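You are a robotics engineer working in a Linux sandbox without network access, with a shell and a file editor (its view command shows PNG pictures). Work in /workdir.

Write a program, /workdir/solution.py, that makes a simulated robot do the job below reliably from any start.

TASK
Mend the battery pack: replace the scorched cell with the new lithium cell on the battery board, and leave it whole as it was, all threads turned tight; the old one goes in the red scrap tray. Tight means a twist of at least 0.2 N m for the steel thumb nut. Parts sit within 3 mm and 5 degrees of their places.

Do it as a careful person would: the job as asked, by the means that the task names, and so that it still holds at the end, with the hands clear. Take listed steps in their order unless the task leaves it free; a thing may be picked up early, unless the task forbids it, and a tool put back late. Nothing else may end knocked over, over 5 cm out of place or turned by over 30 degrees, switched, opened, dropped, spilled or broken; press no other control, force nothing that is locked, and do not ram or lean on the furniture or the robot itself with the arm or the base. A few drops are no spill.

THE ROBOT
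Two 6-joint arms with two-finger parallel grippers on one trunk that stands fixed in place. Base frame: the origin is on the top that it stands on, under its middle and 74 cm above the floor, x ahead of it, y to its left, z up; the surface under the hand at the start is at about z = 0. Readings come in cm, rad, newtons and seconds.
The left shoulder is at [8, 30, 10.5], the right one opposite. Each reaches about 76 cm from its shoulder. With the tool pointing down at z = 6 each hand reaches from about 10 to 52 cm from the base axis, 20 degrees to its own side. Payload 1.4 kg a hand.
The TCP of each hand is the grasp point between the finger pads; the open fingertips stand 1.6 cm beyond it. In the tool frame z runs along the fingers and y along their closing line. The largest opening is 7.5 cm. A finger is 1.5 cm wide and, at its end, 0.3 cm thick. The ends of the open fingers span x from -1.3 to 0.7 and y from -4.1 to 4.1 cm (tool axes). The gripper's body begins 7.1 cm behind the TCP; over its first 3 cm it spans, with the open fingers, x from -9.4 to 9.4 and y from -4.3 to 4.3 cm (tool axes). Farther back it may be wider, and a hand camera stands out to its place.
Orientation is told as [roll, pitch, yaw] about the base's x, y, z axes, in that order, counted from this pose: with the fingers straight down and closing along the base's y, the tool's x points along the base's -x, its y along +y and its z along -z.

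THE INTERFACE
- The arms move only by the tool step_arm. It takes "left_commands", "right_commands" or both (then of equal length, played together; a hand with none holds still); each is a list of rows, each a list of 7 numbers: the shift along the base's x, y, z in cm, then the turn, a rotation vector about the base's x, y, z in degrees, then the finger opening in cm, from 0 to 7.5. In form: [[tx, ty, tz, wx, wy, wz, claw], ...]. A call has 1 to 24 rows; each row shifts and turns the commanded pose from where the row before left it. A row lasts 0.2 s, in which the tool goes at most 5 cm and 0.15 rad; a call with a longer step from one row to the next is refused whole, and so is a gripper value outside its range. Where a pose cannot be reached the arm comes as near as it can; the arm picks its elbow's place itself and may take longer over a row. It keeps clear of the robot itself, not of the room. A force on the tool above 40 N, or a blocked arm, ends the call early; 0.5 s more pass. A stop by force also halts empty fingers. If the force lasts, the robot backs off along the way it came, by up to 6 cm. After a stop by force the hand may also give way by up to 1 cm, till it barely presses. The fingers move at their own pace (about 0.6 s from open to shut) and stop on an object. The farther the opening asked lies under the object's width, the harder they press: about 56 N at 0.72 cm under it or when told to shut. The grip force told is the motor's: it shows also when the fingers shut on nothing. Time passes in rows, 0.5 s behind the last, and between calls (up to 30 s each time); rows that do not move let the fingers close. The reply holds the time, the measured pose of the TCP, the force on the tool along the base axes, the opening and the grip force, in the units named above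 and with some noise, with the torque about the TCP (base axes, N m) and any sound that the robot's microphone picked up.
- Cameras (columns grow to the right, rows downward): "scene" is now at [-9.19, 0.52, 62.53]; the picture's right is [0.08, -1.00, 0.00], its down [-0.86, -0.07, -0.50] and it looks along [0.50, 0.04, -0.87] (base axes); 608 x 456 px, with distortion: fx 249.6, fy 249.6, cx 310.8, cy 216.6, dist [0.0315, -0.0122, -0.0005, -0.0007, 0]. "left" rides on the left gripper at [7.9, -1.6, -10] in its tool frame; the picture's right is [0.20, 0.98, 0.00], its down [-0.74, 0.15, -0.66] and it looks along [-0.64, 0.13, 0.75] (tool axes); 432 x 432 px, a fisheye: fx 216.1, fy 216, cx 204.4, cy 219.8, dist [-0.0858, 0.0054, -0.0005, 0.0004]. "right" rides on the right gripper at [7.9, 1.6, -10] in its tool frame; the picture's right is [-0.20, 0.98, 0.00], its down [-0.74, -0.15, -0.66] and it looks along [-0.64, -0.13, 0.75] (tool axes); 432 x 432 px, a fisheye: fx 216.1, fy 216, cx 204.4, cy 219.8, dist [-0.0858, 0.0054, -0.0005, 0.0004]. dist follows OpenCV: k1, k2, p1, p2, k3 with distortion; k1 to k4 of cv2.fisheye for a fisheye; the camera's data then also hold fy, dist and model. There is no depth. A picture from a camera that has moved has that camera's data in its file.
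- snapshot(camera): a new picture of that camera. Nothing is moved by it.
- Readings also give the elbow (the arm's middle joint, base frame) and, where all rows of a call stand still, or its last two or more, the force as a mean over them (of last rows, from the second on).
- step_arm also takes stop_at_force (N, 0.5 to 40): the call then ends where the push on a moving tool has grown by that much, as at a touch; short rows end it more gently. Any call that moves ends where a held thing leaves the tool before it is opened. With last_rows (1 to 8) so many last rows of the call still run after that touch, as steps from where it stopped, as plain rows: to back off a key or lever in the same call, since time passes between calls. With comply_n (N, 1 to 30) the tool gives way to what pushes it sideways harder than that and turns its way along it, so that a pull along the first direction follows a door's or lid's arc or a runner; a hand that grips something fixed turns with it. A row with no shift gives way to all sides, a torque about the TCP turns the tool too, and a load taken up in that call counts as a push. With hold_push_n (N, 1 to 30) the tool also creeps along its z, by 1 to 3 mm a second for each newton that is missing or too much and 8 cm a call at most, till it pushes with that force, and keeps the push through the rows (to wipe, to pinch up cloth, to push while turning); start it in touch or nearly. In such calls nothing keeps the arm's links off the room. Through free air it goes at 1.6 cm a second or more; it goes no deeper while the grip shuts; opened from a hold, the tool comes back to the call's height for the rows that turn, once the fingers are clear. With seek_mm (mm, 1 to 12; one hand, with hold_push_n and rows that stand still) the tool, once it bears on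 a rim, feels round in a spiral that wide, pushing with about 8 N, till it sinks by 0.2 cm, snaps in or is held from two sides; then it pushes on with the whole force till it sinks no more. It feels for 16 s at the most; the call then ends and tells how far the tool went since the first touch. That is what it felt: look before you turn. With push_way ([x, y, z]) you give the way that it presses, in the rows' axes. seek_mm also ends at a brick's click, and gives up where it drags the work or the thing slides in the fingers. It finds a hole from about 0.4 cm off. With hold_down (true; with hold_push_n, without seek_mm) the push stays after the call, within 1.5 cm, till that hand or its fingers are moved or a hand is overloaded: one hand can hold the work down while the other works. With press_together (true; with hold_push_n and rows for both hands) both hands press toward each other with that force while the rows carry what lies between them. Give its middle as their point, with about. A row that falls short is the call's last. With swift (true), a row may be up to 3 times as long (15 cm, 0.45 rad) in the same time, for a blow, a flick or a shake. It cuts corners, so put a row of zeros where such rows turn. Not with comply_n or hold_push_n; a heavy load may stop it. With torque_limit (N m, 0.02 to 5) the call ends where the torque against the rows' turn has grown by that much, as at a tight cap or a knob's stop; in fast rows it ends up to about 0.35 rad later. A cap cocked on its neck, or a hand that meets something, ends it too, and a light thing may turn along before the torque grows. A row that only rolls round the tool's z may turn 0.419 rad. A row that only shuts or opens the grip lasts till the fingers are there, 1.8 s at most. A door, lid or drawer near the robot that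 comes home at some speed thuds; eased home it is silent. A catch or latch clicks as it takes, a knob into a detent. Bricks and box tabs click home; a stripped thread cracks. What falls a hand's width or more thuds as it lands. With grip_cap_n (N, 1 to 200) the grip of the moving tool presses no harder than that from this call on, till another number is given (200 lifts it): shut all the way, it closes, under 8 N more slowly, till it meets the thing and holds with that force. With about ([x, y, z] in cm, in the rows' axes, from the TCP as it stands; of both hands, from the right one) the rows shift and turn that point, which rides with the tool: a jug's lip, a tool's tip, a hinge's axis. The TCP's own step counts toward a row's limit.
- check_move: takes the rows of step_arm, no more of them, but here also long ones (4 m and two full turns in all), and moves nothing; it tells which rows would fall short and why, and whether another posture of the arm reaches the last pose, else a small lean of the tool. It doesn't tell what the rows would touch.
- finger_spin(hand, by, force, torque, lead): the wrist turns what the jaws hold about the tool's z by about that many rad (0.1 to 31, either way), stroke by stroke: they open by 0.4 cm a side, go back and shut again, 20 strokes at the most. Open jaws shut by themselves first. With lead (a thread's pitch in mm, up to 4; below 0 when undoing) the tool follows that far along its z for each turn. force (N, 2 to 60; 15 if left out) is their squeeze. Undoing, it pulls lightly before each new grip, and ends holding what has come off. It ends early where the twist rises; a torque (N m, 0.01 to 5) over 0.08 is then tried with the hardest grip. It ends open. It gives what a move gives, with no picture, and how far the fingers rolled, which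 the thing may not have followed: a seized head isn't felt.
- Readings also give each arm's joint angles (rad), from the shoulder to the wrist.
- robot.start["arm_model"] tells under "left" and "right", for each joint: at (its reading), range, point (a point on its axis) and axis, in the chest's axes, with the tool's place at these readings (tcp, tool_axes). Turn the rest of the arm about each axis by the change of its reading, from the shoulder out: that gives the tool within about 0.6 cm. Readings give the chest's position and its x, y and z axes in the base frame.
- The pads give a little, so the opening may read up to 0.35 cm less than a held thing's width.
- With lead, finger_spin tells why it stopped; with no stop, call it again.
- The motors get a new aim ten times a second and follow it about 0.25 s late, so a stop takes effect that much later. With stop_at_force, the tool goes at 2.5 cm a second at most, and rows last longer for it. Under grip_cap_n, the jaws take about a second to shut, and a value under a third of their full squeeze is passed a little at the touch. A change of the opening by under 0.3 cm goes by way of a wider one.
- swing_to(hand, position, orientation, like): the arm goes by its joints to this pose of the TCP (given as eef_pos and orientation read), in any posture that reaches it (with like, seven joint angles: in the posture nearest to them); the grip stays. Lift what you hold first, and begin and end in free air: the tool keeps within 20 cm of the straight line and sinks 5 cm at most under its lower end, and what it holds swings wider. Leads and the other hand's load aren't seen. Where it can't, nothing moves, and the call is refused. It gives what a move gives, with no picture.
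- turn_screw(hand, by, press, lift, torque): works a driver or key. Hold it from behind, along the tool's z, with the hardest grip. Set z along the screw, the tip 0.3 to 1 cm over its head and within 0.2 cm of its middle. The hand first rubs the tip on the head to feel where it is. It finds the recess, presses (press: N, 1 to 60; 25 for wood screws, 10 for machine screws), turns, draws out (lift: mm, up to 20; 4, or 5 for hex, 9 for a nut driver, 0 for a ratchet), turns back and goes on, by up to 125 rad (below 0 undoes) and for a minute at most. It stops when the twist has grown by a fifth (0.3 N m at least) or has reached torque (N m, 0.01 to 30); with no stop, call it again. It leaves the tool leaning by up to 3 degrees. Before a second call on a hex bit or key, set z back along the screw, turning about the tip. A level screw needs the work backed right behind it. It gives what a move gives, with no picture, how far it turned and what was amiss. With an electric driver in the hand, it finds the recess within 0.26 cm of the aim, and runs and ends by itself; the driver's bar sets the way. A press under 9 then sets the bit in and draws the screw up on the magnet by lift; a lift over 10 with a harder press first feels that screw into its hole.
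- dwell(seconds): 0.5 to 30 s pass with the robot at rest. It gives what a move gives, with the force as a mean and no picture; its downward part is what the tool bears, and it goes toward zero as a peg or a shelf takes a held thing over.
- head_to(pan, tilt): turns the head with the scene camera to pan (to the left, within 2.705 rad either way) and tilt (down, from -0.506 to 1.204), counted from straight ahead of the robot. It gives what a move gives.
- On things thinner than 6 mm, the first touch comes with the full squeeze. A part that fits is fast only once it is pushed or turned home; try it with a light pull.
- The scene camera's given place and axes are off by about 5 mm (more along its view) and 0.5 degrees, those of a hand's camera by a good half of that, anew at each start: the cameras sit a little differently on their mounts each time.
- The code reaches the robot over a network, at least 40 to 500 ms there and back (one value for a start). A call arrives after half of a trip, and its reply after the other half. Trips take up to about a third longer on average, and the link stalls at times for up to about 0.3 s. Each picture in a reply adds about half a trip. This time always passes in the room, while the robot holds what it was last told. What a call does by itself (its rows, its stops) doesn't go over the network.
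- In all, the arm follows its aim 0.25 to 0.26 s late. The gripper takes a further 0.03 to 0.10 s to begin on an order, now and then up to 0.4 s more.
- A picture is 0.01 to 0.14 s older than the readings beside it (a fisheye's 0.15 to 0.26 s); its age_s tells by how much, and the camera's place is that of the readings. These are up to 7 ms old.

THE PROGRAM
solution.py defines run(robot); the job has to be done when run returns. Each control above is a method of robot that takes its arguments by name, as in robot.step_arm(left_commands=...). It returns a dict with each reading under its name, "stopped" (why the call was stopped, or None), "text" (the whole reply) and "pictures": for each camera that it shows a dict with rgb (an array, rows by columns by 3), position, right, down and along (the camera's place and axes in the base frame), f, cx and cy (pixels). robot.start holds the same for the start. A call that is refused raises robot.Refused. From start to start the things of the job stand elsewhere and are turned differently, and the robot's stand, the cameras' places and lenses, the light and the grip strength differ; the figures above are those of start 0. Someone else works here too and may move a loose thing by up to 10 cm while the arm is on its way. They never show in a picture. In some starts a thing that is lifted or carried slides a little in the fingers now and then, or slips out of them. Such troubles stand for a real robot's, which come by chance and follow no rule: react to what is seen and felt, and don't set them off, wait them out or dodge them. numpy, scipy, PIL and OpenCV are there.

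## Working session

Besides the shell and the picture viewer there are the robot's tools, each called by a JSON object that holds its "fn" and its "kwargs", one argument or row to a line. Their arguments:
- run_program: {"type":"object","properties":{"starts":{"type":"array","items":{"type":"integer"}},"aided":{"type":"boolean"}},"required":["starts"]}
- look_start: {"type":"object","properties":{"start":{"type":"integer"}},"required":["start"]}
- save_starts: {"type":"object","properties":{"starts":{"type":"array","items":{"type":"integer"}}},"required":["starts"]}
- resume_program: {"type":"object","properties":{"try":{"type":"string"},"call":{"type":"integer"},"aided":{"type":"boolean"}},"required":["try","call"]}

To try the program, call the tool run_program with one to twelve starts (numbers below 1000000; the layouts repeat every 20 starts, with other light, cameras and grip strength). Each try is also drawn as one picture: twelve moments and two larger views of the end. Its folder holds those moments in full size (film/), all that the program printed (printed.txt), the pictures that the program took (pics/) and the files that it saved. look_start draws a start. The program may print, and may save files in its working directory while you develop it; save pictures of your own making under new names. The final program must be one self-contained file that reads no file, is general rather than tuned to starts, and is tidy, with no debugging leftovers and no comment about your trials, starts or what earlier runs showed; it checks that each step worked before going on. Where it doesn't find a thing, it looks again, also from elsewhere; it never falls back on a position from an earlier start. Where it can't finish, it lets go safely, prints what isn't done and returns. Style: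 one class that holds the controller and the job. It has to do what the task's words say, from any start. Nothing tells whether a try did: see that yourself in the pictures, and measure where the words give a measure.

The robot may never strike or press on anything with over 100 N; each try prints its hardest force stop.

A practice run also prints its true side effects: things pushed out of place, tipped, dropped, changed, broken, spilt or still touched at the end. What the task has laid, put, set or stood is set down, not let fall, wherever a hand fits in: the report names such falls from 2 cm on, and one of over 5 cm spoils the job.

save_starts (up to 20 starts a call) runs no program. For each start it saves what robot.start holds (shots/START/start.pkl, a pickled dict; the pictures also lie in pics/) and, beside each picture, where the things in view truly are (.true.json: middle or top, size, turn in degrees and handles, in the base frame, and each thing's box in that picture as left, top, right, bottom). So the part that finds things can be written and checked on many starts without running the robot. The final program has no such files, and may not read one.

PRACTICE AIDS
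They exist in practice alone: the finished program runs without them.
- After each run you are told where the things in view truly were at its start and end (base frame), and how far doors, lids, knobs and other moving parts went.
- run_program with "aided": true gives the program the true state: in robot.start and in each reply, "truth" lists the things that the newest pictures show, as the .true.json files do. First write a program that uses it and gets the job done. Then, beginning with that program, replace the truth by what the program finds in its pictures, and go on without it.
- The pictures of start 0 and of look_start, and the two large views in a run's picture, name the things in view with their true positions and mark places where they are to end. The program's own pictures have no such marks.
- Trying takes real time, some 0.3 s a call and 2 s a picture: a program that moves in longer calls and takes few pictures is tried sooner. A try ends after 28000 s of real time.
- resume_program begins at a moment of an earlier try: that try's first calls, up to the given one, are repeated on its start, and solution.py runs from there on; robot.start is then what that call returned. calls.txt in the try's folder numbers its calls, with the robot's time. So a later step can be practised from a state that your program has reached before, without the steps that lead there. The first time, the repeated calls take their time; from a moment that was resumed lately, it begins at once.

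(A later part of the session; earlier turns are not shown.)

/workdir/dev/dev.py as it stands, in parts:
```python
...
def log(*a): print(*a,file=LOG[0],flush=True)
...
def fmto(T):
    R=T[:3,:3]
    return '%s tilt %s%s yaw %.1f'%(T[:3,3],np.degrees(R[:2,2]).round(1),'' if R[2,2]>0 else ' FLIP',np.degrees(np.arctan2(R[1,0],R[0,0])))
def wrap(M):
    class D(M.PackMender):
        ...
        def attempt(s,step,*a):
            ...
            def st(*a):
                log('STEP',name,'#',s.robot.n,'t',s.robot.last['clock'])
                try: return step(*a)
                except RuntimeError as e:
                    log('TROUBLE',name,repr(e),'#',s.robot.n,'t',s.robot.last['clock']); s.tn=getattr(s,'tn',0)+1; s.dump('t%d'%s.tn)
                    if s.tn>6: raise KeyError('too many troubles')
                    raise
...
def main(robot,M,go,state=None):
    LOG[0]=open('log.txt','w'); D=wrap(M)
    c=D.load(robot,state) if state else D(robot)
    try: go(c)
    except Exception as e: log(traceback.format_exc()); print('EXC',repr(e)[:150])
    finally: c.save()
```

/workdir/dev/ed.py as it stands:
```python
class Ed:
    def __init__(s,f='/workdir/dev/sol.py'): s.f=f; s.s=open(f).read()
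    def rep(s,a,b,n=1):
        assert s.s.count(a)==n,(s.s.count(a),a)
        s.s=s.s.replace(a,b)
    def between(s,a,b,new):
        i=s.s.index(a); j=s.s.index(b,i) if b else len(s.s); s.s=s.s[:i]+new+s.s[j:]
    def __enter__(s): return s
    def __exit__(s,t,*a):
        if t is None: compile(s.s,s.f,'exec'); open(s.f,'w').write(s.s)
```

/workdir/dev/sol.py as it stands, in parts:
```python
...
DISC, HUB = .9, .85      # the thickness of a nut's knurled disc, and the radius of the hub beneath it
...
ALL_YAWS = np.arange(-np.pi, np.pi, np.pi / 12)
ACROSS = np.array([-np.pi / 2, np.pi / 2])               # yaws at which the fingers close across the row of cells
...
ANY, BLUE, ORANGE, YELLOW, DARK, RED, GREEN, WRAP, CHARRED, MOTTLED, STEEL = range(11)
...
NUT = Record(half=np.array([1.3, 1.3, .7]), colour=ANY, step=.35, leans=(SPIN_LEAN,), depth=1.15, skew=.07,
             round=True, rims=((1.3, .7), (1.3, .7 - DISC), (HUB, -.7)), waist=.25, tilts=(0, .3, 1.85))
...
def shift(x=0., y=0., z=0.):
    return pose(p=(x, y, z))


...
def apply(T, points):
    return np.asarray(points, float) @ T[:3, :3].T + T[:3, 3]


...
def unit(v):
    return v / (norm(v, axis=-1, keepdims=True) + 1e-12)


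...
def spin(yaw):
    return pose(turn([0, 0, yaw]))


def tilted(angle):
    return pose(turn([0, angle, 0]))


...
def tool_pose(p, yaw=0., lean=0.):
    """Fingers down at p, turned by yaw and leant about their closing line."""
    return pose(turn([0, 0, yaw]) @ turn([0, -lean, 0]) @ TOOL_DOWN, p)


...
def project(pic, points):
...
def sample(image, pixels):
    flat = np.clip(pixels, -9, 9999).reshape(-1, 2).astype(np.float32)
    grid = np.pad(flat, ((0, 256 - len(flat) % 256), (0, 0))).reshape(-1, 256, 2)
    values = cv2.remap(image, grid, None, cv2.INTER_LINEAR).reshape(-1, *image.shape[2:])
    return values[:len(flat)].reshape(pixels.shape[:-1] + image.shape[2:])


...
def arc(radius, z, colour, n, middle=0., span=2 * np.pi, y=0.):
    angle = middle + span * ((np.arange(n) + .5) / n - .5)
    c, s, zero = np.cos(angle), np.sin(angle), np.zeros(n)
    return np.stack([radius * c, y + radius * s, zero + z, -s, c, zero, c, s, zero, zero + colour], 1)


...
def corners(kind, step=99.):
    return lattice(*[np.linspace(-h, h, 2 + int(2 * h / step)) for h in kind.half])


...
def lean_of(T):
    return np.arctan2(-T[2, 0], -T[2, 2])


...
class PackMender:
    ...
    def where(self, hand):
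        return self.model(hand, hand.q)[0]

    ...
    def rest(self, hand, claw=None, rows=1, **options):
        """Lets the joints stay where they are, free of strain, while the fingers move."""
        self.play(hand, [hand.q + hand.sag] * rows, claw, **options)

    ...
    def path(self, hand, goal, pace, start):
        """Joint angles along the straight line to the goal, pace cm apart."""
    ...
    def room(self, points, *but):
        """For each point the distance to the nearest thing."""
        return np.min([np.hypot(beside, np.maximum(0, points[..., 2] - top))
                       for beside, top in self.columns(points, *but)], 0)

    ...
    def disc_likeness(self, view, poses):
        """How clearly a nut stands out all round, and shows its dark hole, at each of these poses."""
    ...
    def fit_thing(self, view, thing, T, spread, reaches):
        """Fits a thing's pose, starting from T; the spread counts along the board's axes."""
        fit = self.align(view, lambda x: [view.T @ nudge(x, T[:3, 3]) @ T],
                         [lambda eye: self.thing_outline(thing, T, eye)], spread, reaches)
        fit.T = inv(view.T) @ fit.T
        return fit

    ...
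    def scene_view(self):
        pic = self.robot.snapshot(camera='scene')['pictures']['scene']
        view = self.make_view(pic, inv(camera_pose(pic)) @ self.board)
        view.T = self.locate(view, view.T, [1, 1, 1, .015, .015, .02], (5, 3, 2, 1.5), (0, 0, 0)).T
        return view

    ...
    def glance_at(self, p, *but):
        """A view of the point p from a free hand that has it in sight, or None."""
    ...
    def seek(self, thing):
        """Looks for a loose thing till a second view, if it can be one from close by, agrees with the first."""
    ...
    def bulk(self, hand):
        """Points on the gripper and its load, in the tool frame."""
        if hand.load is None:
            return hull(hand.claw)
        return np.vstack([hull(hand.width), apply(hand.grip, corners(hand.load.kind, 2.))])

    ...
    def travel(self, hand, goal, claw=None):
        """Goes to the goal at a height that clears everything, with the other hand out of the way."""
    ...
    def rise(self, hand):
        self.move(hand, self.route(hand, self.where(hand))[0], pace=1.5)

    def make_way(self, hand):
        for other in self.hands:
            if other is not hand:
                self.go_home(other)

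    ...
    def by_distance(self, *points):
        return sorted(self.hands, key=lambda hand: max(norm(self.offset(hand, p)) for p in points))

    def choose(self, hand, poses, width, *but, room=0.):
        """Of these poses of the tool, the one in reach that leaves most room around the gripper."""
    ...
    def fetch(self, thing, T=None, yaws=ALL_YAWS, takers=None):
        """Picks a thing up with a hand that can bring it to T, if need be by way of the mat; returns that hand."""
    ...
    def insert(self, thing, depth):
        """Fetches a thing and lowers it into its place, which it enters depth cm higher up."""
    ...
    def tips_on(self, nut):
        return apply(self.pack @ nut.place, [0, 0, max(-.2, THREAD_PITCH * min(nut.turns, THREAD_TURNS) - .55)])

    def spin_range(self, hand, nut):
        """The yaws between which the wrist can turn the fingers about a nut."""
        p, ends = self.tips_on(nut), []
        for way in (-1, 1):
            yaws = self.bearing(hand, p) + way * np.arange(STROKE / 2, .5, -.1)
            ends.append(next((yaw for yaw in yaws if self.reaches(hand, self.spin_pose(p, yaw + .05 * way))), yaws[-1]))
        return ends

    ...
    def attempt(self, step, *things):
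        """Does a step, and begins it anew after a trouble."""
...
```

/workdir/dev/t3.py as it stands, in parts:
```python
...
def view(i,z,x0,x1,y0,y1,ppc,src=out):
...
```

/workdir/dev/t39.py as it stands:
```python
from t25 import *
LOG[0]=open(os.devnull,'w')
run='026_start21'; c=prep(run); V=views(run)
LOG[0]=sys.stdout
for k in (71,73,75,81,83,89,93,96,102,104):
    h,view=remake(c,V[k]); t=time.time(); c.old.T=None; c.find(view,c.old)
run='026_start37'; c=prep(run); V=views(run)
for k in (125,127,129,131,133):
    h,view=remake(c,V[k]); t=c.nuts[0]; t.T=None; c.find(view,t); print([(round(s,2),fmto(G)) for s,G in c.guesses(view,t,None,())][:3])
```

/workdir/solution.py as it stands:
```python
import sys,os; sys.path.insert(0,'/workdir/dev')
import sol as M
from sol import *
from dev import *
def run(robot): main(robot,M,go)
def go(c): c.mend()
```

```bash
cd /workdir/dev; cat > e10.py <<'E'
from ed import Ed
with Ed() as e:
    e.between("    def disc_likeness(self","    def fit_thing(self",'''    def disc_likeness(self, view, poses):
        """How clearly a nut stands out all round, and shows its dark hole, at each of these poses."""
        def tones(points, image=view.rgb):
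            return sample(image, project(view.pic, points @ np.swapaxes(T[:, :3, :3], 1, 2) + T[:, None, :3, 3]))

        T, up, angles = view.T @ poses, np.array([0, 0, 1.]), ALL_YAWS[::2, None]
        sight = unit(inv(T)[:, None, :3, 3])
        side = unit(np.cross(sight, [0, .01, 1]))
        ways = np.cos(angles) * side + np.sin(angles) * np.cross(sight, side)
        rim, face = NUT.half[0] * unit(ways * [1, 1, 0]), NUT.half[2] * up * np.sign(sight)
        inside = tones(.65 * rim + up * (NUT.waist + DISC / 2 * np.clip(2 * sight, -1, 1)))
        around = rim + .45 * ways + up * (NUT.waist + DISC / 2 * np.sign(ways))
        ring, hole = (tones(face + arc(radius, 0, ANY, 6)[:, :3]).mean(1) for radius in (.6, .1))
        uneven = 6 + norm(inside - inside.mean(1, keepdims=True), axis=2).mean(1)
        step, pit = np.sort(norm(tones(around) - inside, axis=2)).T[1:7], (ring - hole).sum(1).clip(0)
        alone = np.where(abs(poses[:, 2, 2]) < .8, tones(around, view.maps[-STEEL]).mean(1) ** 3, 1)
        return (step / (step + uneven)).mean(0) * (.5 + .7 * pit / (pit + uneven)) * alone

''')
E
python3 e10.py;  python3 t39.py | cut -c1-250 | tail -10
```

```text
   find 7 right nut True [(18, 0.53), (13, 0.38), (29, 0.64), (24, 0.53), (48, 0.94)] [  2.31 -21.6    1.7 ] tilt [ 0. -0.] FLIP yaw -179.9 ERR [ 0.01 -0.   -0.  ] true yaw 61.0 tilt 180
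[(np.float64(0.79), '[ -2.15 -17.4    3.9 ] tilt [  0.  -57.3] yaw -90.0'), (np.float64(0.74), '[  2.4 -21.6   1.7] tilt [0. 0.] yaw 0.0'), (np.float64(0.66), '[  2.4 -21.6   1.7] tilt [0. 0.] FLIP yaw 180.0')]
   find 8 right nut True [(17, 0.3), (23, 0.41), (30, 0.6), (31, 0.62), (49, 0.77)] [  2.28 -21.57   1.7 ] tilt [ 0. -0.] FLIP yaw -179.2 ERR [-0.02  0.03 -0.  ] true yaw 61.0 tilt 180
[(np.float64(0.72), '[-0.75 -8.3  10.8 ] tilt [-21.3  36.9] yaw 120.0'), (np.float64(0.6), '[  2.4 -21.6   1.7] tilt [0. 0.] yaw 0.0'), (np.float64(0.59), '[  2.4 -21.6   1.7] tilt [0. 0.] FLIP yaw 180.0')]
   find 9 right nut True [(20, 0.36), (21, 0.38), (23, 0.41), (26, 0.46), (30, 0.42)] [  2.31 -21.56   1.7 ] tilt [0. 0.] FLIP yaw -180.0 ERR [ 0.01  0.04 -0.  ] true yaw 61.0 tilt 180
[(np.float64(0.69), '[-0.75 -8.3  10.8 ] tilt [-21.3  36.9] yaw 120.0'), (np.float64(0.57), '[ -1.45 -17.4    3.9 ] tilt [  0.  -57.3] yaw -90.0'), (np.float64(0.53), '[-3.2  -2.35  2.25] tilt [0. 0.] FLIP yaw 180.0')]
   find 10 right nut False [(20, 0.43), (20, 0.43), (20, 0.36), (22, 0.39), (15, 0.44)]
[(np.float64(0.6), '[  2.4 -21.6   1.7] tilt [0. 0.] yaw 0.0'), (np.float64(0.49), '[ 2.05 -9.    2.25] tilt [0. 0.] yaw 0.0'), (np.float64(0.48), '[ 1.7 -7.6 10.4] tilt [0. 0.] FLIP yaw 180.0')]
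   find 11 right nut True [(28, 0.39), (28, 0.39), (28, 0.39), (27, 0.38), (46, 0.82)] [  2.39 -21.6    1.7 ] tilt [ 0. -0.] FLIP yaw 180.0 ERR [ 0.09  0.   -0.  ] true yaw 61.0 tilt 180
[(np.float64(0.56), '[-17.2  40.7   0.7] tilt [0. 0.] FLIP yaw 180.0'), (np.float64(0.55), '[  2.05 -43.3    0.7 ] tilt [0. 0.] FLIP yaw 180.0'), (np.float64(0.54), '[  2.4 -21.6   1.7] tilt [0. 0.] FLIP yaw 180.0')]
```

```bash
cd /workdir/dev; sed -i "s/if s.tn>6: raise/if s.tn>getattr(s,'most',6): raise/" dev.py; cat > stub_sab.py <<'E'
import sys,os; sys.path.insert(0,'/workdir/dev')
import sol as M
from sol import *
from dev import *
KEY={'new cell':'lithium cell','scorched cell':'scorched','scrap tray':'red scrap','contact bar':'contact bar'}
def run(robot): main(robot,M,go)
def true(c,thing):
    others=[o.T[:3,3] for o in c.things if o is not thing and o.kind is thing.kind and o.T is not None]
    ts=[(np.array(t['centre'])-c.H,t['tilt'],t['yaw']) for t in c.robot.truth if KEY.get(thing.name,'nut') in t['name']]
    ts=[t for t in ts if all(norm(t[0]-o)>1.5 for o in others)]
    return ts[0] if ts else None
def oracle(c,thing,t):
    p,tilt=t[:2]; thing.T=shift(*p); view=c.glance_at(p,thing)
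    if view is None: return False
    fits=[c.fit_thing(view,thing,shift(*p)@spin(y)@tilted(np.radians(tilt)),[.2,.2,0,0,0,.15],(4,3,1.5)) for y in ALL_YAWS]
    f=max(fits,key=lambda f:f.share); thing.T=f.T; log('ORACLE',fmto(f.T),f.share); return True
def drop(c,hand,rng,over_pack):
    thing=hand.load
    for _ in range(30):
        if over_pack: p=np.array([rng.uniform(-3,3),hand.side*rng.uniform(2,10),0]); lean=lean_of(c.where(hand))
        else: p=np.array([rng.uniform(-6,8),hand.side*rng.uniform(14,18) if hand.side>0 else -rng.uniform(13,30),0]); lean=rng.choice([-1.1,1.2]) if thing.kind is NUT else rng.choice([-.7,.9])
        poses=[tool_pose(p,yaw,lean) for yaw in ALL_YAWS]
        poses=[shift(z=(11.5 if over_pack else 3)-apply(T,c.bulk(hand))[:,2].min())@T for T in poses]
        if not over_pack and c.room(apply(poses[0]@hand.grip,corners(thing.kind)),thing).min()<2: continue
        tool=c.choose(hand,poses,5.,thing,room=1.)
        if tool is not None: break
    else: raise KeyError('no drop pose')
    c.travel(hand,tool); T=c.where(hand)@hand.grip; hand.load=None; thing.T=None
    c.rest(hand,6.,6); c.rise(hand); c.make_way(None); c.scene_view(); t=true(c,thing)
    log('DROP',thing.name,'pack' if over_pack else 'mat',fmto(T),'->',t)
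    return t
def go(c):
    n=int(os.getcwd().split('start')[-1]) if 'start' in os.getcwd() else int(c.robot.start['left_eef_pos'][0]*1000)
    rng=np.random.default_rng(n); c.most=12
    c.attempt(c.warm_up); c.attempt(c.find_scorched)
    if n%4==3: thing,yaws,takers=c.new,ACROSS,None
    else:
        thing=c.nuts[int(n%4==2)]; c.attempt(c.take_off,thing); takers=[c.by_distance(c.tips_on(thing))[0]]
        yaws=[np.mean(c.spin_range(takers[0],thing))]
    def get(thing): return c.fetch(thing,c.pack@thing.place,yaws,takers)
    for i in range(7):
        hand=c.attempt(get,thing); t=true(c,thing); log('HELD',t,fmto(c.where(hand)@hand.grip),'t',c.robot.last['clock'])
        if c.robot.last['clock']>800: break
        t=drop(c,hand,rng,i%3==1)
        try: c.seek(thing)
        except RuntimeError: pass
        t=true(c,thing) or t
        ok=thing.T is not None and t is not None and norm(thing.T[:3,3]-t[0])<.6 and abs(np.degrees(np.arccos(np.clip(thing.T[2,2],-1,1)))-t[1])<20
        log('SEEK','OK' if ok else 'BAD',None if thing.T is None else fmto(thing.T),t,'t',c.robot.last['clock'])
        if not ok and (t is None or not oracle(c,thing,t)): break
E
cp stub_sab.py ../solution.py; cd ..; python3 -c "import solution"; head -3 runs/026_start21/printed.txt
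```

```text
EXC RuntimeError('the scorched cell is not to be seen')
```

{"fn": "run_program", "kwargs": {
  "starts": [40,41,42,43,44,45,46,47,48,49,50,53],
  "aided": true
}}

```text
start 40: the program ran to its end; ended at 810 s after 485 calls; force stops 0; side effects: none; picture: runs/027_start40/film.png
truly, at the start (base frame, cm): lithium cell middle [32.0, 5.6, 5.5], turned -90.0 degrees; lithium cell middle [32.0, 3.2, 5.5], turned -90.0 degrees; lithium cell middle [36.6, -10.3, 4.3], turned -96.0 degrees; lithium cell middle [32.0, -1.6, 5.5], turned -90.0 degrees; contact bar middle [32.0, 2.0, 9.2], turned -90.0 degrees; steel thumb nut middle [32.0, 8.8, 10.4], turned -90.0 degrees; steel thumb nut middle [32.0, -4.8, 10.4], turned -90.0 degrees; scorched cell middle [32.0, 0.8, 5.5], turned -90.0 degrees; scrap top [33.0, 26.0, 1.4], turned -90.0 degrees; red scrap tray middle [33.0, 26.0, 2.4], turned -90.0 degrees; cell holder middle [32.0, 2.0, 5.8], turned -90.0 degrees; battery board middle [35.0, 2.0, 1.3], turned -90.0 degrees; battery leaflet middle [65.9, -2.0, 13.3], turned -92.0 degrees
truly, at the end (base frame, cm): lithium cell middle [32.1, 5.4, 5.5], turned -89.0 degrees; lithium cell middle [32.2, 3.0, 5.5], turned -88.0 degrees; lithium cell middle [36.6, -10.3, 4.3], turned -96.0 degrees; lithium cell middle [32.3, -1.8, 5.5], turned -88.0 degrees; contact bar middle [32.2, 1.8, 9.2], turned -88.0 degrees; steel thumb nut middle [32.1, 8.6, 10.4], turned -88.0 degrees; steel thumb nut middle [24.9, -12.5, 2.4], turned 134.0 degrees; scorched cell middle [32.3, 0.6, 5.5], turned -88.0 degrees; scrap top [33.0, 26.0, 1.4], turned -90.0 degrees; cell holder middle [32.2, 1.8, 5.8], turned -88.0 degrees; battery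 board middle [35.0, 2.0, 1.3], turned -90.0 degrees; red scrap tray middle [33.0, 26.0, 2.4], turned -90.0 degrees; battery leaflet middle [65.9, -2.0, 13.3], turned -92.0 degrees
EXC RuntimeError('the right nut is not where it was')

start 41: the program ran to its end; ended at 247 s after 129 calls; force stops 0; side effects: none; picture: runs/027_start41/film.png
truly, at the start (base frame, cm): lithium cell middle [27.0, 0.6, 5.5], turned -90.0 degrees; lithium cell middle [27.0, -1.8, 5.5], turned -90.0 degrees; lithium cell middle [36.7, -17.0, 4.3], turned 28.0 degrees; lithium cell middle [27.0, -6.6, 5.5], turned -90.0 degrees; contact bar middle [27.0, -3.0, 9.2], turned -90.0 degrees; steel thumb nut middle [27.0, 3.8, 10.4], turned -90.0 degrees; steel thumb nut middle [27.0, -9.8, 10.4], turned -90.0 degrees; scorched cell middle [27.0, -4.2, 5.5], turned -90.0 degrees; scrap top [28.0, 21.0, 1.4], turned -90.0 degrees; red scrap tray middle [28.0, 21.0, 2.4], turned -90.0 degrees; battery board middle [30.0, -3.0, 1.3], turned -90.0 degrees; cell holder middle [27.0, -3.0, 5.8], turned -90.0 degrees; battery leaflet middle [60.0, -2.9, 13.3], turned -92.0 degrees; blue t-shirt middle [31.7, 70.7, 3.2], its own corners (two of the hem, then the upper outer ends) [[29.5, 68.1, 0.1], [30.4, 74.4, 0.1], [29.4, 79.7, 0.1], [35.6, 67.2, 0.1]], the middle of its top edge [32.8, 72.7, 5.8], 18% lying open
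truly, at the end (base frame, cm): lithium cell middle [27.1, 0.5, 5.5], turned -89.0 degrees; lithium cell middle [27.2, -1.9, 5.5], turned -89.0 degrees; lithium cell middle [36.7, -17.0, 4.3], turned 28.0 degrees; lithium cell middle [27.2, -6.7, 5.5], turned -89.0 degrees; contact bar middle [27.2, -3.1, 9.2], turned -89.0 degrees; steel thumb nut middle [27.1, 3.7, 10.4], turned -89.0 degrees; steel thumb nut middle [35.5, -22.9, 1.7], turned -99.0 degrees; scorched cell middle [27.2, -4.3, 5.5], turned -89.0 degrees; scrap top [28.0, 21.0, 1.4], turned -90.0 degrees; red scrap tray middle [28.0, 21.0, 2.4], turned -90.0 degrees; battery board middle [30.0, -3.0, 1.3], turned -90.0 degrees; cell holder middle [27.2, -3.1, 5.8], turned -89.0 degrees; battery leaflet middle [60.0, -2.9, 13.3], turned -92.0 degrees; blue t-shirt middle [31.7, 70.7, 3.2], its own corners (two of the hem, then the upper outer ends) [[29.5, 68.1, 0.1], [30.4, 74.4, 0.1], [29.4, 79.7, 0.1], [35.6, 67.2, 0.1]], the middle of its top edge [32.8, 72.7, 5.8], 18% lying open
EXC RuntimeError('the right nut slipped out of the fingers')

start 42: the program ran to its end; ended at 326 s after 176 calls; force stops 0; side effects: none; picture: runs/027_start42/film.png
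truly, at the start (base frame, cm): lithium cell middle [32.0, 5.6, 5.5], turned -90.0 degrees; lithium cell middle [32.0, 3.2, 5.5], turned -90.0 degrees; lithium cell middle [35.1, -22.0, 4.3], turned -44.0 degrees; lithium cell middle [32.0, -1.6, 5.5], turned -90.0 degrees; contact bar middle [32.0, 2.0, 9.2], turned -90.0 degrees; steel thumb nut middle [32.0, 8.8, 10.4], turned -90.0 degrees; steel thumb nut middle [32.0, -4.8, 10.4], turned -90.0 degrees; scorched cell middle [32.0, 0.8, 5.5], turned -90.0 degrees; scrap top [33.0, 26.0, 1.4], turned -90.0 degrees; red scrap tray middle [33.0, 26.0, 2.4], turned -90.0 degrees; cell holder middle [32.0, 2.0, 5.8], turned -90.0 degrees; battery board middle [35.0, 2.0, 1.3], turned -90.0 degrees; battery leaflet middle [65.6, -2.2, 13.3], turned -87.0 degrees
truly, at the end (base frame, cm): lithium cell middle [28.7, 5.9, 5.5], turned -75.0 degrees; lithium cell middle [29.3, 3.6, 5.5], turned -75.0 degrees; lithium cell middle [35.1, -22.0, 4.3], turned -44.0 degrees; lithium cell middle [30.6, -1.1, 5.5], turned -75.0 degrees; contact bar middle [29.7, 2.4, 9.2], turned -75.0 degrees; steel thumb nut middle [34.4, 6.1, 1.7], turned -77.0 degrees; steel thumb nut middle [31.5, -4.2, 10.4], turned -75.0 degrees; scorched cell middle [30.0, 1.2, 5.5], turned -75.0 degrees; scrap top [33.0, 26.0, 1.4], turned -90.0 degrees; cell holder middle [29.7, 2.4, 5.8], turned -75.0 degrees; battery board middle [35.0, 2.0, 1.3], turned -90.0 degrees; red scrap tray middle [33.0, 26.0, 2.4], turned -90.0 degrees; battery leaflet middle [65.6, -2.2, 13.3], turned -87.0 degrees
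EXC RuntimeError('the left nut slipped out of the fingers')

start 43: the program ran to its end; ended at 235 s after 254 calls; force stops 0; side effects: none; picture: runs/027_start43/film.png
truly, at the start (base frame, cm): lithium cell middle [27.0, -9.4, 5.5], turned -90.0 degrees; lithium cell middle [27.0, -11.8, 5.5], turned -90.0 degrees; lithium cell middle [19.6, -19.2, 4.3], turned 44.0 degrees; lithium cell middle [27.0, -16.6, 5.5], turned -90.0 degrees; contact bar middle [27.0, -13.0, 9.2], turned -90.0 degrees; steel thumb nut middle [27.0, -6.2, 10.4], turned -90.0 degrees; steel thumb nut middle [27.0, -19.8, 10.4], turned -90.0 degrees; scorched cell middle [27.0, -14.2, 5.5], turned -90.0 degrees; scrap top [28.0, 11.0, 1.4], turned -90.0 degrees; battery board middle [30.0, -13.0, 1.3], turned -90.0 degrees; cell holder middle [27.0, -13.0, 5.8], turned -90.0 degrees; red scrap tray middle [28.0, 11.0, 2.4], turned -90.0 degrees; battery leaflet middle [60.0, -14.9, 13.3], turned -89.0 degrees; blue t-shirt middle [31.7, 60.7, 3.2], its own corners (two of the hem, then the upper outer ends) [[29.5, 58.1, 0.1], [30.4, 64.4, 0.1], [29.4, 69.7, 0.1], [35.6, 57.2, 0.1]], the middle of its top edge [32.8, 62.7, 5.8], 18% lying open
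truly, at the end (base frame, cm): lithium cell middle [27.0, -9.4, 5.5], turned -90.0 degrees; lithium cell middle [27.0, -11.8, 5.5], turned -90.0 degrees; lithium cell middle [17.6, -34.8, 1.9], turned 167.0 degrees; lithium cell middle [27.0, -16.6, 5.5], turned -90.0 degrees; contact bar middle [27.0, -13.0, 9.2], turned -90.0 degrees; steel thumb nut middle [27.0, -6.2, 10.4], turned -90.0 degrees; steel thumb nut middle [27.0, -19.8, 10.4], turned -90.0 degrees; scorched cell middle [27.0, -14.2, 5.5], turned -90.0 degrees; scrap top [28.0, 11.0, 1.4], turned -90.0 degrees; battery board middle [30.0, -13.0, 1.3], turned -90.0 degrees; cell holder middle [27.0, -13.0, 5.8], turned -90.0 degrees; battery leaflet middle [60.0, -14.9, 13.3], turned -89.0 degrees; red scrap tray middle [28.0, 11.0, 2.4], turned -90.0 degrees; blue t-shirt middle [31.7, 60.7, 3.2], its own corners (two of the hem, then the upper outer ends) [[29.5, 58.1, 0.1], [30.4, 64.4, 0.1], [29.4, 69.7, 0.1], [35.6, 57.2, 0.1]], the middle of its top edge [32.8, 62.7, 5.8], 18% lying open
EXC RuntimeError('the new cell is out of reach')

start 44: the program ran to its end; ended at 1313 s after 798 calls; force stops 0; side effects: none; picture: runs/027_start44/film.png
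truly, at the start (base frame, cm): lithium cell middle [32.0, 5.6, 5.5], turned -90.0 degrees; lithium cell middle [32.0, 3.2, 5.5], turned -90.0 degrees; lithium cell middle [28.4, -23.0, 4.3], turned 14.0 degrees; lithium cell middle [32.0, -1.6, 5.5], turned -90.0 degrees; contact bar middle [32.0, 2.0, 9.2], turned -90.0 degrees; steel thumb nut middle [32.0, 8.8, 10.4], turned -90.0 degrees; steel thumb nut middle [32.0, -4.8, 10.4], turned -90.0 degrees; scorched cell middle [32.0, 0.8, 5.5], turned -90.0 degrees; scrap top [33.0, 26.0, 1.4], turned -90.0 degrees; red scrap tray middle [33.0, 26.0, 2.4], turned -90.0 degrees; cell holder middle [32.0, 2.0, 5.8], turned -90.0 degrees; battery board middle [35.0, 2.0, 1.3], turned -90.0 degrees; battery leaflet middle [66.0, 5.0, 13.3], turned -88.0 degrees
truly, at the end (base frame, cm): lithium cell middle [31.9, 5.5, 5.5], turned -91.0 degrees; lithium cell middle [31.9, 3.1, 5.5], turned -91.0 degrees; lithium cell middle [28.4, -23.0, 4.3], turned 14.0 degrees; lithium cell middle [31.8, -1.7, 5.5], turned -91.0 degrees; contact bar middle [31.9, 1.9, 9.2], turned -91.0 degrees; steel thumb nut middle [32.0, 8.7, 10.4], turned -91.0 degrees; steel thumb nut middle [24.2, -13.6, 2.4], turned 135.0 degrees; scorched cell middle [31.9, 0.7, 5.5], turned -91.0 degrees; scrap top [33.0, 26.0, 1.4], turned -90.0 degrees; red scrap tray middle [33.0, 26.0, 2.4], turned -90.0 degrees; cell holder middle [31.9, 1.9, 5.8], turned -91.0 degrees; battery board middle [35.0, 2.0, 1.3], turned -90.0 degrees; battery leaflet middle [66.0, 5.0, 13.3], turned -88.0 degrees
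EXC RuntimeError('the right nut is not to be seen')

start 45: the program ran to its end; ended at 504 s after 272 calls; force stops 0; side effects: pk nut1 is still touched; picture: runs/027_start45/film.png
truly, at the start (base frame, cm): lithium cell middle [32.0, -4.4, 5.5], turned -90.0 degrees; lithium cell middle [32.0, -6.8, 5.5], turned -90.0 degrees; lithium cell middle [30.4, -36.4, 4.3], turned -90.0 degrees; lithium cell middle [32.0, -11.6, 5.5], turned -90.0 degrees; contact bar middle [32.0, -8.0, 9.2], turned -90.0 degrees; steel thumb nut middle [32.0, -1.2, 10.4], turned -90.0 degrees; steel thumb nut middle [32.0, -14.8, 10.4], turned -90.0 degrees; scorched cell middle [32.0, -9.2, 5.5], turned -90.0 degrees; scrap top [33.0, 16.0, 1.4], turned -90.0 degrees; red scrap tray middle [33.0, 16.0, 2.4], turned -90.0 degrees; battery board middle [35.0, -8.0, 1.3], turned -90.0 degrees; cell holder middle [32.0, -8.0, 5.8], turned -90.0 degrees; battery leaflet middle [65.1, -1.4, 13.3], turned -89.0 degrees; blue t-shirt middle [36.7, 65.7, 3.2], its own corners (two of the hem, then the upper outer ends) [[34.5, 63.1, 0.1], [35.4, 69.4, 0.1], [34.4, 74.7, 0.1], [40.6, 62.2, 0.1]], the middle of its top edge [37.8, 67.7, 5.8], 18% lying open
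truly, at the end (base frame, cm): lithium cell middle [32.3, -4.6, 5.5], turned -87.0 degrees; lithium cell middle [32.4, -7.0, 5.5], turned -87.0 degrees; lithium cell middle [30.4, -36.4, 4.3], turned -90.0 degrees; lithium cell middle [32.6, -11.8, 5.5], turned -87.0 degrees; contact bar middle [32.5, -8.2, 9.2], turned -87.0 degrees; steel thumb nut middle [32.1, -1.4, 10.4], turned -87.0 degrees; steel thumb nut middle [40.2, -29.7, 13.7], turned -176.0 degrees; scorched cell middle [32.5, -9.4, 5.5], turned -87.0 degrees; scrap top [33.0, 16.0, 1.4], turned -90.0 degrees; red scrap tray middle [33.0, 16.0, 2.4], turned -90.0 degrees; cell holder middle [32.5, -8.2, 5.8], turned -87.0 degrees; battery board middle [35.0, -8.0, 1.3], turned -90.0 degrees; battery leaflet middle [65.1, -1.4, 13.3], turned -89.0 degrees; blue t-shirt middle [36.7, 65.7, 3.2], its own corners (two of the hem, then the upper outer ends) [[34.5, 63.1, 0.1], [35.4, 69.4, 0.1], [34.4, 74.7, 0.1], [40.6, 62.2, 0.1]], the middle of its top edge [37.8, 67.7, 5.8], 18% lying open
EXC RuntimeError('there is no free place for the right nut')

start 46: the program ran to its end; ended at 431 s after 224 calls; force stops 0; side effects: pk nut0 is still touched; picture: runs/027_start46/film.png
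truly, at the start (base frame, cm): lithium cell middle [32.0, 5.6, 5.5], turned -90.0 degrees; lithium cell middle [32.0, 3.2, 5.5], turned -90.0 degrees; lithium cell middle [27.7, -15.4, 4.3], turned -80.0 degrees; lithium cell middle [32.0, -1.6, 5.5], turned -90.0 degrees; contact bar middle [32.0, 2.0, 9.2], turned -90.0 degrees; steel thumb nut middle [32.0, 8.8, 10.4], turned -90.0 degrees; steel thumb nut middle [32.0, -4.8, 10.4], turned -90.0 degrees; scorched cell middle [32.0, 0.8, 5.5], turned -90.0 degrees; scrap top [33.0, 26.0, 1.4], turned -90.0 degrees; red scrap tray middle [33.0, 26.0, 2.4], turned -90.0 degrees; cell holder middle [32.0, 2.0, 5.8], turned -90.0 degrees; battery board middle [35.0, 2.0, 1.3], turned -90.0 degrees; battery leaflet middle [65.8, 3.3, 13.3], turned -92.0 degrees
truly, at the end (base frame, cm): lithium cell middle [30.5, 5.8, 5.5], turned -83.0 degrees; lithium cell middle [30.8, 3.5, 5.5], turned -83.0 degrees; lithium cell middle [27.7, -15.4, 4.3], turned -80.0 degrees; lithium cell middle [31.4, -1.3, 5.5], turned -83.0 degrees; contact bar middle [31.0, 2.3, 9.2], turned -83.0 degrees; steel thumb nut middle [39.8, 29.3, 13.8], turned -70.0 degrees; steel thumb nut middle [31.8, -4.5, 10.4], turned -83.0 degrees; scorched cell middle [31.1, 1.1, 5.5], turned -83.0 degrees; scrap top [33.1, 26.0, 1.4], turned -89.0 degrees; red scrap tray middle [33.1, 26.0, 2.4], turned -89.0 degrees; cell holder middle [31.0, 2.3, 5.8], turned -83.0 degrees; battery board middle [35.0, 2.0, 1.3], turned -90.0 degrees; battery leaflet middle [65.8, 3.3, 13.3], turned -92.0 degrees
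EXC RuntimeError('there is no free place for the left nut')

start 47: the program ran to its end; ended at 248 s after 141 calls; force stops 0; side effects: none; picture: runs/027_start47/film.png
truly, at the start (base frame, cm): lithium cell middle [32.0, 0.6, 5.5], turned -90.0 degrees; lithium cell middle [32.0, -1.8, 5.5], turned -90.0 degrees; lithium cell middle [30.6, -30.7, 4.3], turned 12.0 degrees; lithium cell middle [32.0, -6.6, 5.5], turned -90.0 degrees; contact bar middle [32.0, -3.0, 9.2], turned -90.0 degrees; steel thumb nut middle [32.0, 3.8, 10.4], turned -90.0 degrees; steel thumb nut middle [32.0, -9.8, 10.4], turned -90.0 degrees; scorched cell middle [32.0, -4.2, 5.5], turned -90.0 degrees; scrap top [33.0, 21.0, 1.4], turned -90.0 degrees; red scrap tray middle [33.0, 21.0, 2.4], turned -90.0 degrees; battery board middle [35.0, -3.0, 1.3], turned -90.0 degrees; cell holder middle [32.0, -3.0, 5.8], turned -90.0 degrees; battery leaflet middle [65.9, -0.2, 13.3], turned -89.0 degrees; blue t-shirt middle [36.7, 70.7, 3.2], its own corners (two of the hem, then the upper outer ends) [[34.5, 68.1, 0.1], [35.4, 74.4, 0.1], [34.4, 79.7, 0.1], [40.6, 67.2, 0.1]], the middle of its top edge [37.8, 72.7, 5.8], 18% lying open
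truly, at the end (base frame, cm): lithium cell middle [32.0, 0.6, 5.5], turned -90.0 degrees; lithium cell middle [32.0, -1.8, 5.5], turned -90.0 degrees; lithium cell middle [42.3, -9.4, 1.9], turned -62.0 degrees; lithium cell middle [32.0, -6.6, 5.5], turned -90.0 degrees; contact bar middle [32.0, -3.0, 9.2], turned -90.0 degrees; steel thumb nut middle [32.0, 3.8, 10.4], turned -90.0 degrees; steel thumb nut middle [32.0, -9.8, 10.4], turned -90.0 degrees; scorched cell middle [32.0, -4.2, 5.5], turned -90.0 degrees; scrap top [33.0, 21.0, 1.4], turned -90.0 degrees; red scrap tray middle [33.0, 21.0, 2.4], turned -90.0 degrees; battery board middle [35.0, -3.0, 1.3], turned -90.0 degrees; cell holder middle [32.0, -3.0, 5.8], turned -90.0 degrees; battery leaflet middle [65.9, -0.2, 13.3], turned -89.0 degrees; blue t-shirt middle [36.7, 70.7, 3.2], its own corners (two of the hem, then the upper outer ends) [[34.5, 68.1, 0.1], [35.4, 74.4, 0.1], [34.4, 79.7, 0.1], [40.6, 67.2, 0.1]], the middle of its top edge [37.8, 72.7, 5.8], 18% lying open
EXC RuntimeError('the new cell is out of reach')

start 48: the program ran to its end; ended at 593 s after 317 calls; force stops 0; side effects: none; picture: runs/027_start48/film.png
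truly, at the start (base frame, cm): lithium cell middle [32.0, -4.4, 5.5], turned -90.0 degrees; lithium cell middle [32.0, -6.8, 5.5], turned -90.0 degrees; lithium cell middle [34.0, 4.3, 4.3], turned -70.0 degrees; lithium cell middle [32.0, -11.6, 5.5], turned -90.0 degrees; contact bar middle [32.0, -8.0, 9.2], turned -90.0 degrees; steel thumb nut middle [32.0, -1.2, 10.4], turned -90.0 degrees; steel thumb nut middle [32.0, -14.8, 10.4], turned -90.0 degrees; scorched cell middle [32.0, -9.2, 5.5], turned -90.0 degrees; scrap top [33.0, 16.0, 1.4], turned -90.0 degrees; red scrap tray middle [33.0, 16.0, 2.4], turned -90.0 degrees; battery board middle [35.0, -8.0, 1.3], turned -90.0 degrees; cell holder middle [32.0, -8.0, 5.8], turned -90.0 degrees; battery leaflet middle [65.8, -7.3, 13.3], turned -91.0 degrees; blue t-shirt middle [36.7, 65.7, 3.2], its own corners (two of the hem, then the upper outer ends) [[34.5, 63.1, 0.1], [35.4, 69.4, 0.1], [34.4, 74.7, 0.1], [40.6, 62.2, 0.1]], the middle of its top edge [37.8, 67.7, 5.8], 18% lying open
truly, at the end (base frame, cm): lithium cell middle [32.2, -4.5, 5.5], turned -88.0 degrees; lithium cell middle [32.3, -6.9, 5.5], turned -88.0 degrees; lithium cell middle [34.0, 4.3, 4.3], turned -70.0 degrees; lithium cell middle [32.4, -11.7, 5.5], turned -88.0 degrees; contact bar middle [32.3, -8.1, 9.2], turned -88.0 degrees; steel thumb nut middle [32.1, -1.3, 10.4], turned -88.0 degrees; steel thumb nut middle [24.2, -11.5, 2.4], turned -76.0 degrees; scorched cell middle [32.4, -9.3, 5.5], turned -88.0 degrees; scrap top [33.0, 16.0, 1.4], turned -90.0 degrees; red scrap tray middle [33.0, 16.0, 2.4], turned -90.0 degrees; cell holder middle [32.3, -8.1, 5.8], turned -88.0 degrees; battery board middle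 [35.0, -8.0, 1.3], turned -90.0 degrees; battery leaflet middle [65.8, -7.3, 13.3], turned -91.0 degrees; blue t-shirt middle [36.7, 65.7, 3.2], its own corners (two of the hem, then the upper outer ends) [[34.5, 63.1, 0.1], [35.4, 69.4, 0.1], [34.4, 74.7, 0.1], [40.6, 62.2, 0.1]], the middle of its top edge [37.8, 67.7, 5.8], 18% lying open
EXC RuntimeError('the right nut is out of reach')

start 49: the program ran to its end; ended at 392 s after 210 calls; force stops 0; side effects: none; picture: runs/027_start49/film.png
truly, at the start (base frame, cm): lithium cell middle [27.0, 5.6, 5.5], turned -90.0 degrees; lithium cell middle [27.0, 3.2, 5.5], turned -90.0 degrees; lithium cell middle [17.1, -17.5, 4.3], turned -125.0 degrees; lithium cell middle [27.0, -1.6, 5.5], turned -90.0 degrees; contact bar middle [27.0, 2.0, 9.2], turned -90.0 degrees; steel thumb nut middle [27.0, 8.8, 10.4], turned -90.0 degrees; steel thumb nut middle [27.0, -4.8, 10.4], turned -90.0 degrees; scorched cell middle [27.0, 0.8, 5.5], turned -90.0 degrees; scrap top [28.0, 26.0, 1.4], turned -90.0 degrees; red scrap tray middle [28.0, 26.0, 2.4], turned -90.0 degrees; battery leaflet middle [60.1, 6.4, 13.3], turned -88.0 degrees; battery board middle [30.0, 2.0, 1.3], turned -90.0 degrees; cell holder middle [27.0, 2.0, 5.8], turned -90.0 degrees
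truly, at the end (base frame, cm): lithium cell middle [27.2, 5.4, 5.5], turned -88.0 degrees; lithium cell middle [27.2, 3.0, 5.5], turned -88.0 degrees; lithium cell middle [17.1, -17.5, 4.3], turned -125.0 degrees; lithium cell middle [27.4, -1.8, 5.5], turned -88.0 degrees; contact bar middle [27.3, 1.8, 9.2], turned -88.0 degrees; steel thumb nut middle [27.1, 8.6, 10.4], turned -88.0 degrees; steel thumb nut middle [49.5, 14.6, 1.3], turned -90.0 degrees; scorched cell middle [27.3, 0.6, 5.5], turned -88.0 degrees; scrap top [28.0, 26.0, 1.4], turned -90.0 degrees; red scrap tray middle [28.0, 26.0, 2.4], turned -90.0 degrees; cell holder middle [27.3, 1.8, 5.8], turned -88.0 degrees; battery board middle [30.0, 2.0, 1.3], turned -90.0 degrees; battery leaflet middle [60.1, 6.4, 13.3], turned -88.0 degrees

start 50: the program ran to its end; ended at 432 s after 262 calls; force stops 0; side effects: none; picture: runs/027_start50/film.png
truly, at the start (base frame, cm): lithium cell middle [32.0, 0.6, 5.5], turned -90.0 degrees; lithium cell middle [32.0, -1.8, 5.5], turned -90.0 degrees; lithium cell middle [25.6, -17.1, 4.3], turned 121.0 degrees; lithium cell middle [32.0, -6.6, 5.5], turned -90.0 degrees; contact bar middle [32.0, -3.0, 9.2], turned -90.0 degrees; steel thumb nut middle [32.0, 3.8, 10.4], turned -90.0 degrees; steel thumb nut middle [32.0, -9.8, 10.4], turned -90.0 degrees; scorched cell middle [32.0, -4.2, 5.5], turned -90.0 degrees; scrap top [33.0, 21.0, 1.4], turned -90.0 degrees; red scrap tray middle [33.0, 21.0, 2.4], turned -90.0 degrees; battery board middle [35.0, -3.0, 1.3], turned -90.0 degrees; cell holder middle [32.0, -3.0, 5.8], turned -90.0 degrees; battery leaflet middle [65.1, -3.8, 13.3], turned -88.0 degrees; blue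 t-shirt middle [36.7, 70.7, 3.2], its own corners (two of the hem, then the upper outer ends) [[34.5, 68.1, 0.1], [35.4, 74.4, 0.1], [34.4, 79.7, 0.1], [40.6, 67.2, 0.1]], the middle of its top edge [37.8, 72.7, 5.8], 18% lying open
truly, at the end (base frame, cm): lithium cell middle [30.3, 0.8, 5.5], turned -82.0 degrees; lithium cell middle [30.7, -1.5, 5.5], turned -82.0 degrees; lithium cell middle [25.6, -17.1, 4.3], turned 121.0 degrees; lithium cell middle [31.3, -6.3, 5.5], turned -82.0 degrees; contact bar middle [30.8, -2.7, 9.2], turned -82.0 degrees; steel thumb nut middle [33.0, 11.1, 1.7], turned 53.0 degrees; steel thumb nut middle [31.8, -9.5, 10.4], turned -82.0 degrees; scorched cell middle [31.0, -3.9, 5.5], turned -82.0 degrees; scrap top [33.0, 21.0, 1.4], turned -90.0 degrees; red scrap tray middle [33.0, 21.0, 2.4], turned -90.0 degrees; cell holder middle [30.8, -2.7, 5.8], turned -82.0 degrees; battery board middle [35.0, -3.0, 1.3], turned -90.0 degrees; battery leaflet middle [65.1, -3.8, 13.3], turned -88.0 degrees
EXC RuntimeError('the left nut slipped out of the fingers')

start 53: the program ran to its end; ended at 1228 s after 784 calls; force stops 0; side effects: none; picture: runs/027_start53/film.png
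truly, at the start (base frame, cm): lithium cell middle [27.0, -4.4, 5.5], turned -90.0 degrees; lithium cell middle [27.0, -6.8, 5.5], turned -90.0 degrees; lithium cell middle [18.1, -8.7, 4.3], turned 128.0 degrees; lithium cell middle [27.0, -11.6, 5.5], turned -90.0 degrees; contact bar middle [27.0, -8.0, 9.2], turned -90.0 degrees; steel thumb nut middle [27.0, -1.2, 10.4], turned -90.0 degrees; steel thumb nut middle [27.0, -14.8, 10.4], turned -90.0 degrees; scorched cell middle [27.0, -9.2, 5.5], turned -90.0 degrees; scrap top [28.0, 16.0, 1.4], turned -90.0 degrees; red scrap tray middle [28.0, 16.0, 2.4], turned -90.0 degrees; battery board middle [30.0, -8.0, 1.3], turned -90.0 degrees; cell holder middle [27.0, -8.0, 5.8], turned -90.0 degrees; battery leaflet middle [60.8, -5.5, 13.3], turned -88.0 degrees; blue t-shirt middle [31.7, 65.7, 3.2], its own corners (two of the hem, then the upper outer ends) [[29.5, 63.1, 0.1], [30.4, 69.4, 0.1], [29.4, 74.7, 0.1], [35.6, 62.2, 0.1]], the middle of its top edge [32.8, 67.7, 5.8], 18% lying open
truly, at the end (base frame, cm): lithium cell middle [27.1, -4.6, 5.5], turned -89.0 degrees; lithium cell middle [27.2, -7.0, 5.5], turned -89.0 degrees; lithium cell middle [18.1, -8.7, 4.3], turned 128.0 degrees; lithium cell middle [27.2, -11.8, 5.5], turned -89.0 degrees; contact bar middle [27.2, -8.2, 9.2], turned -89.0 degrees; steel thumb nut middle [27.0, -1.4, 10.4], turned -89.0 degrees; steel thumb nut middle [37.7, -16.7, 2.4], turned 142.0 degrees; scorched cell middle [27.2, -9.4, 5.5], turned -89.0 degrees; scrap top [28.0, 16.0, 1.4], turned -90.0 degrees; red scrap tray middle [28.0, 16.0, 2.4], turned -90.0 degrees; cell holder middle [27.2, -8.2, 5.8], turned -89.0 degrees; battery board middle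 [30.0, -8.0, 1.3], turned -90.0 degrees; battery leaflet middle [60.8, -5.5, 13.3], turned -88.0 degrees
EXC RuntimeError('the right nut could not be lifted')
```

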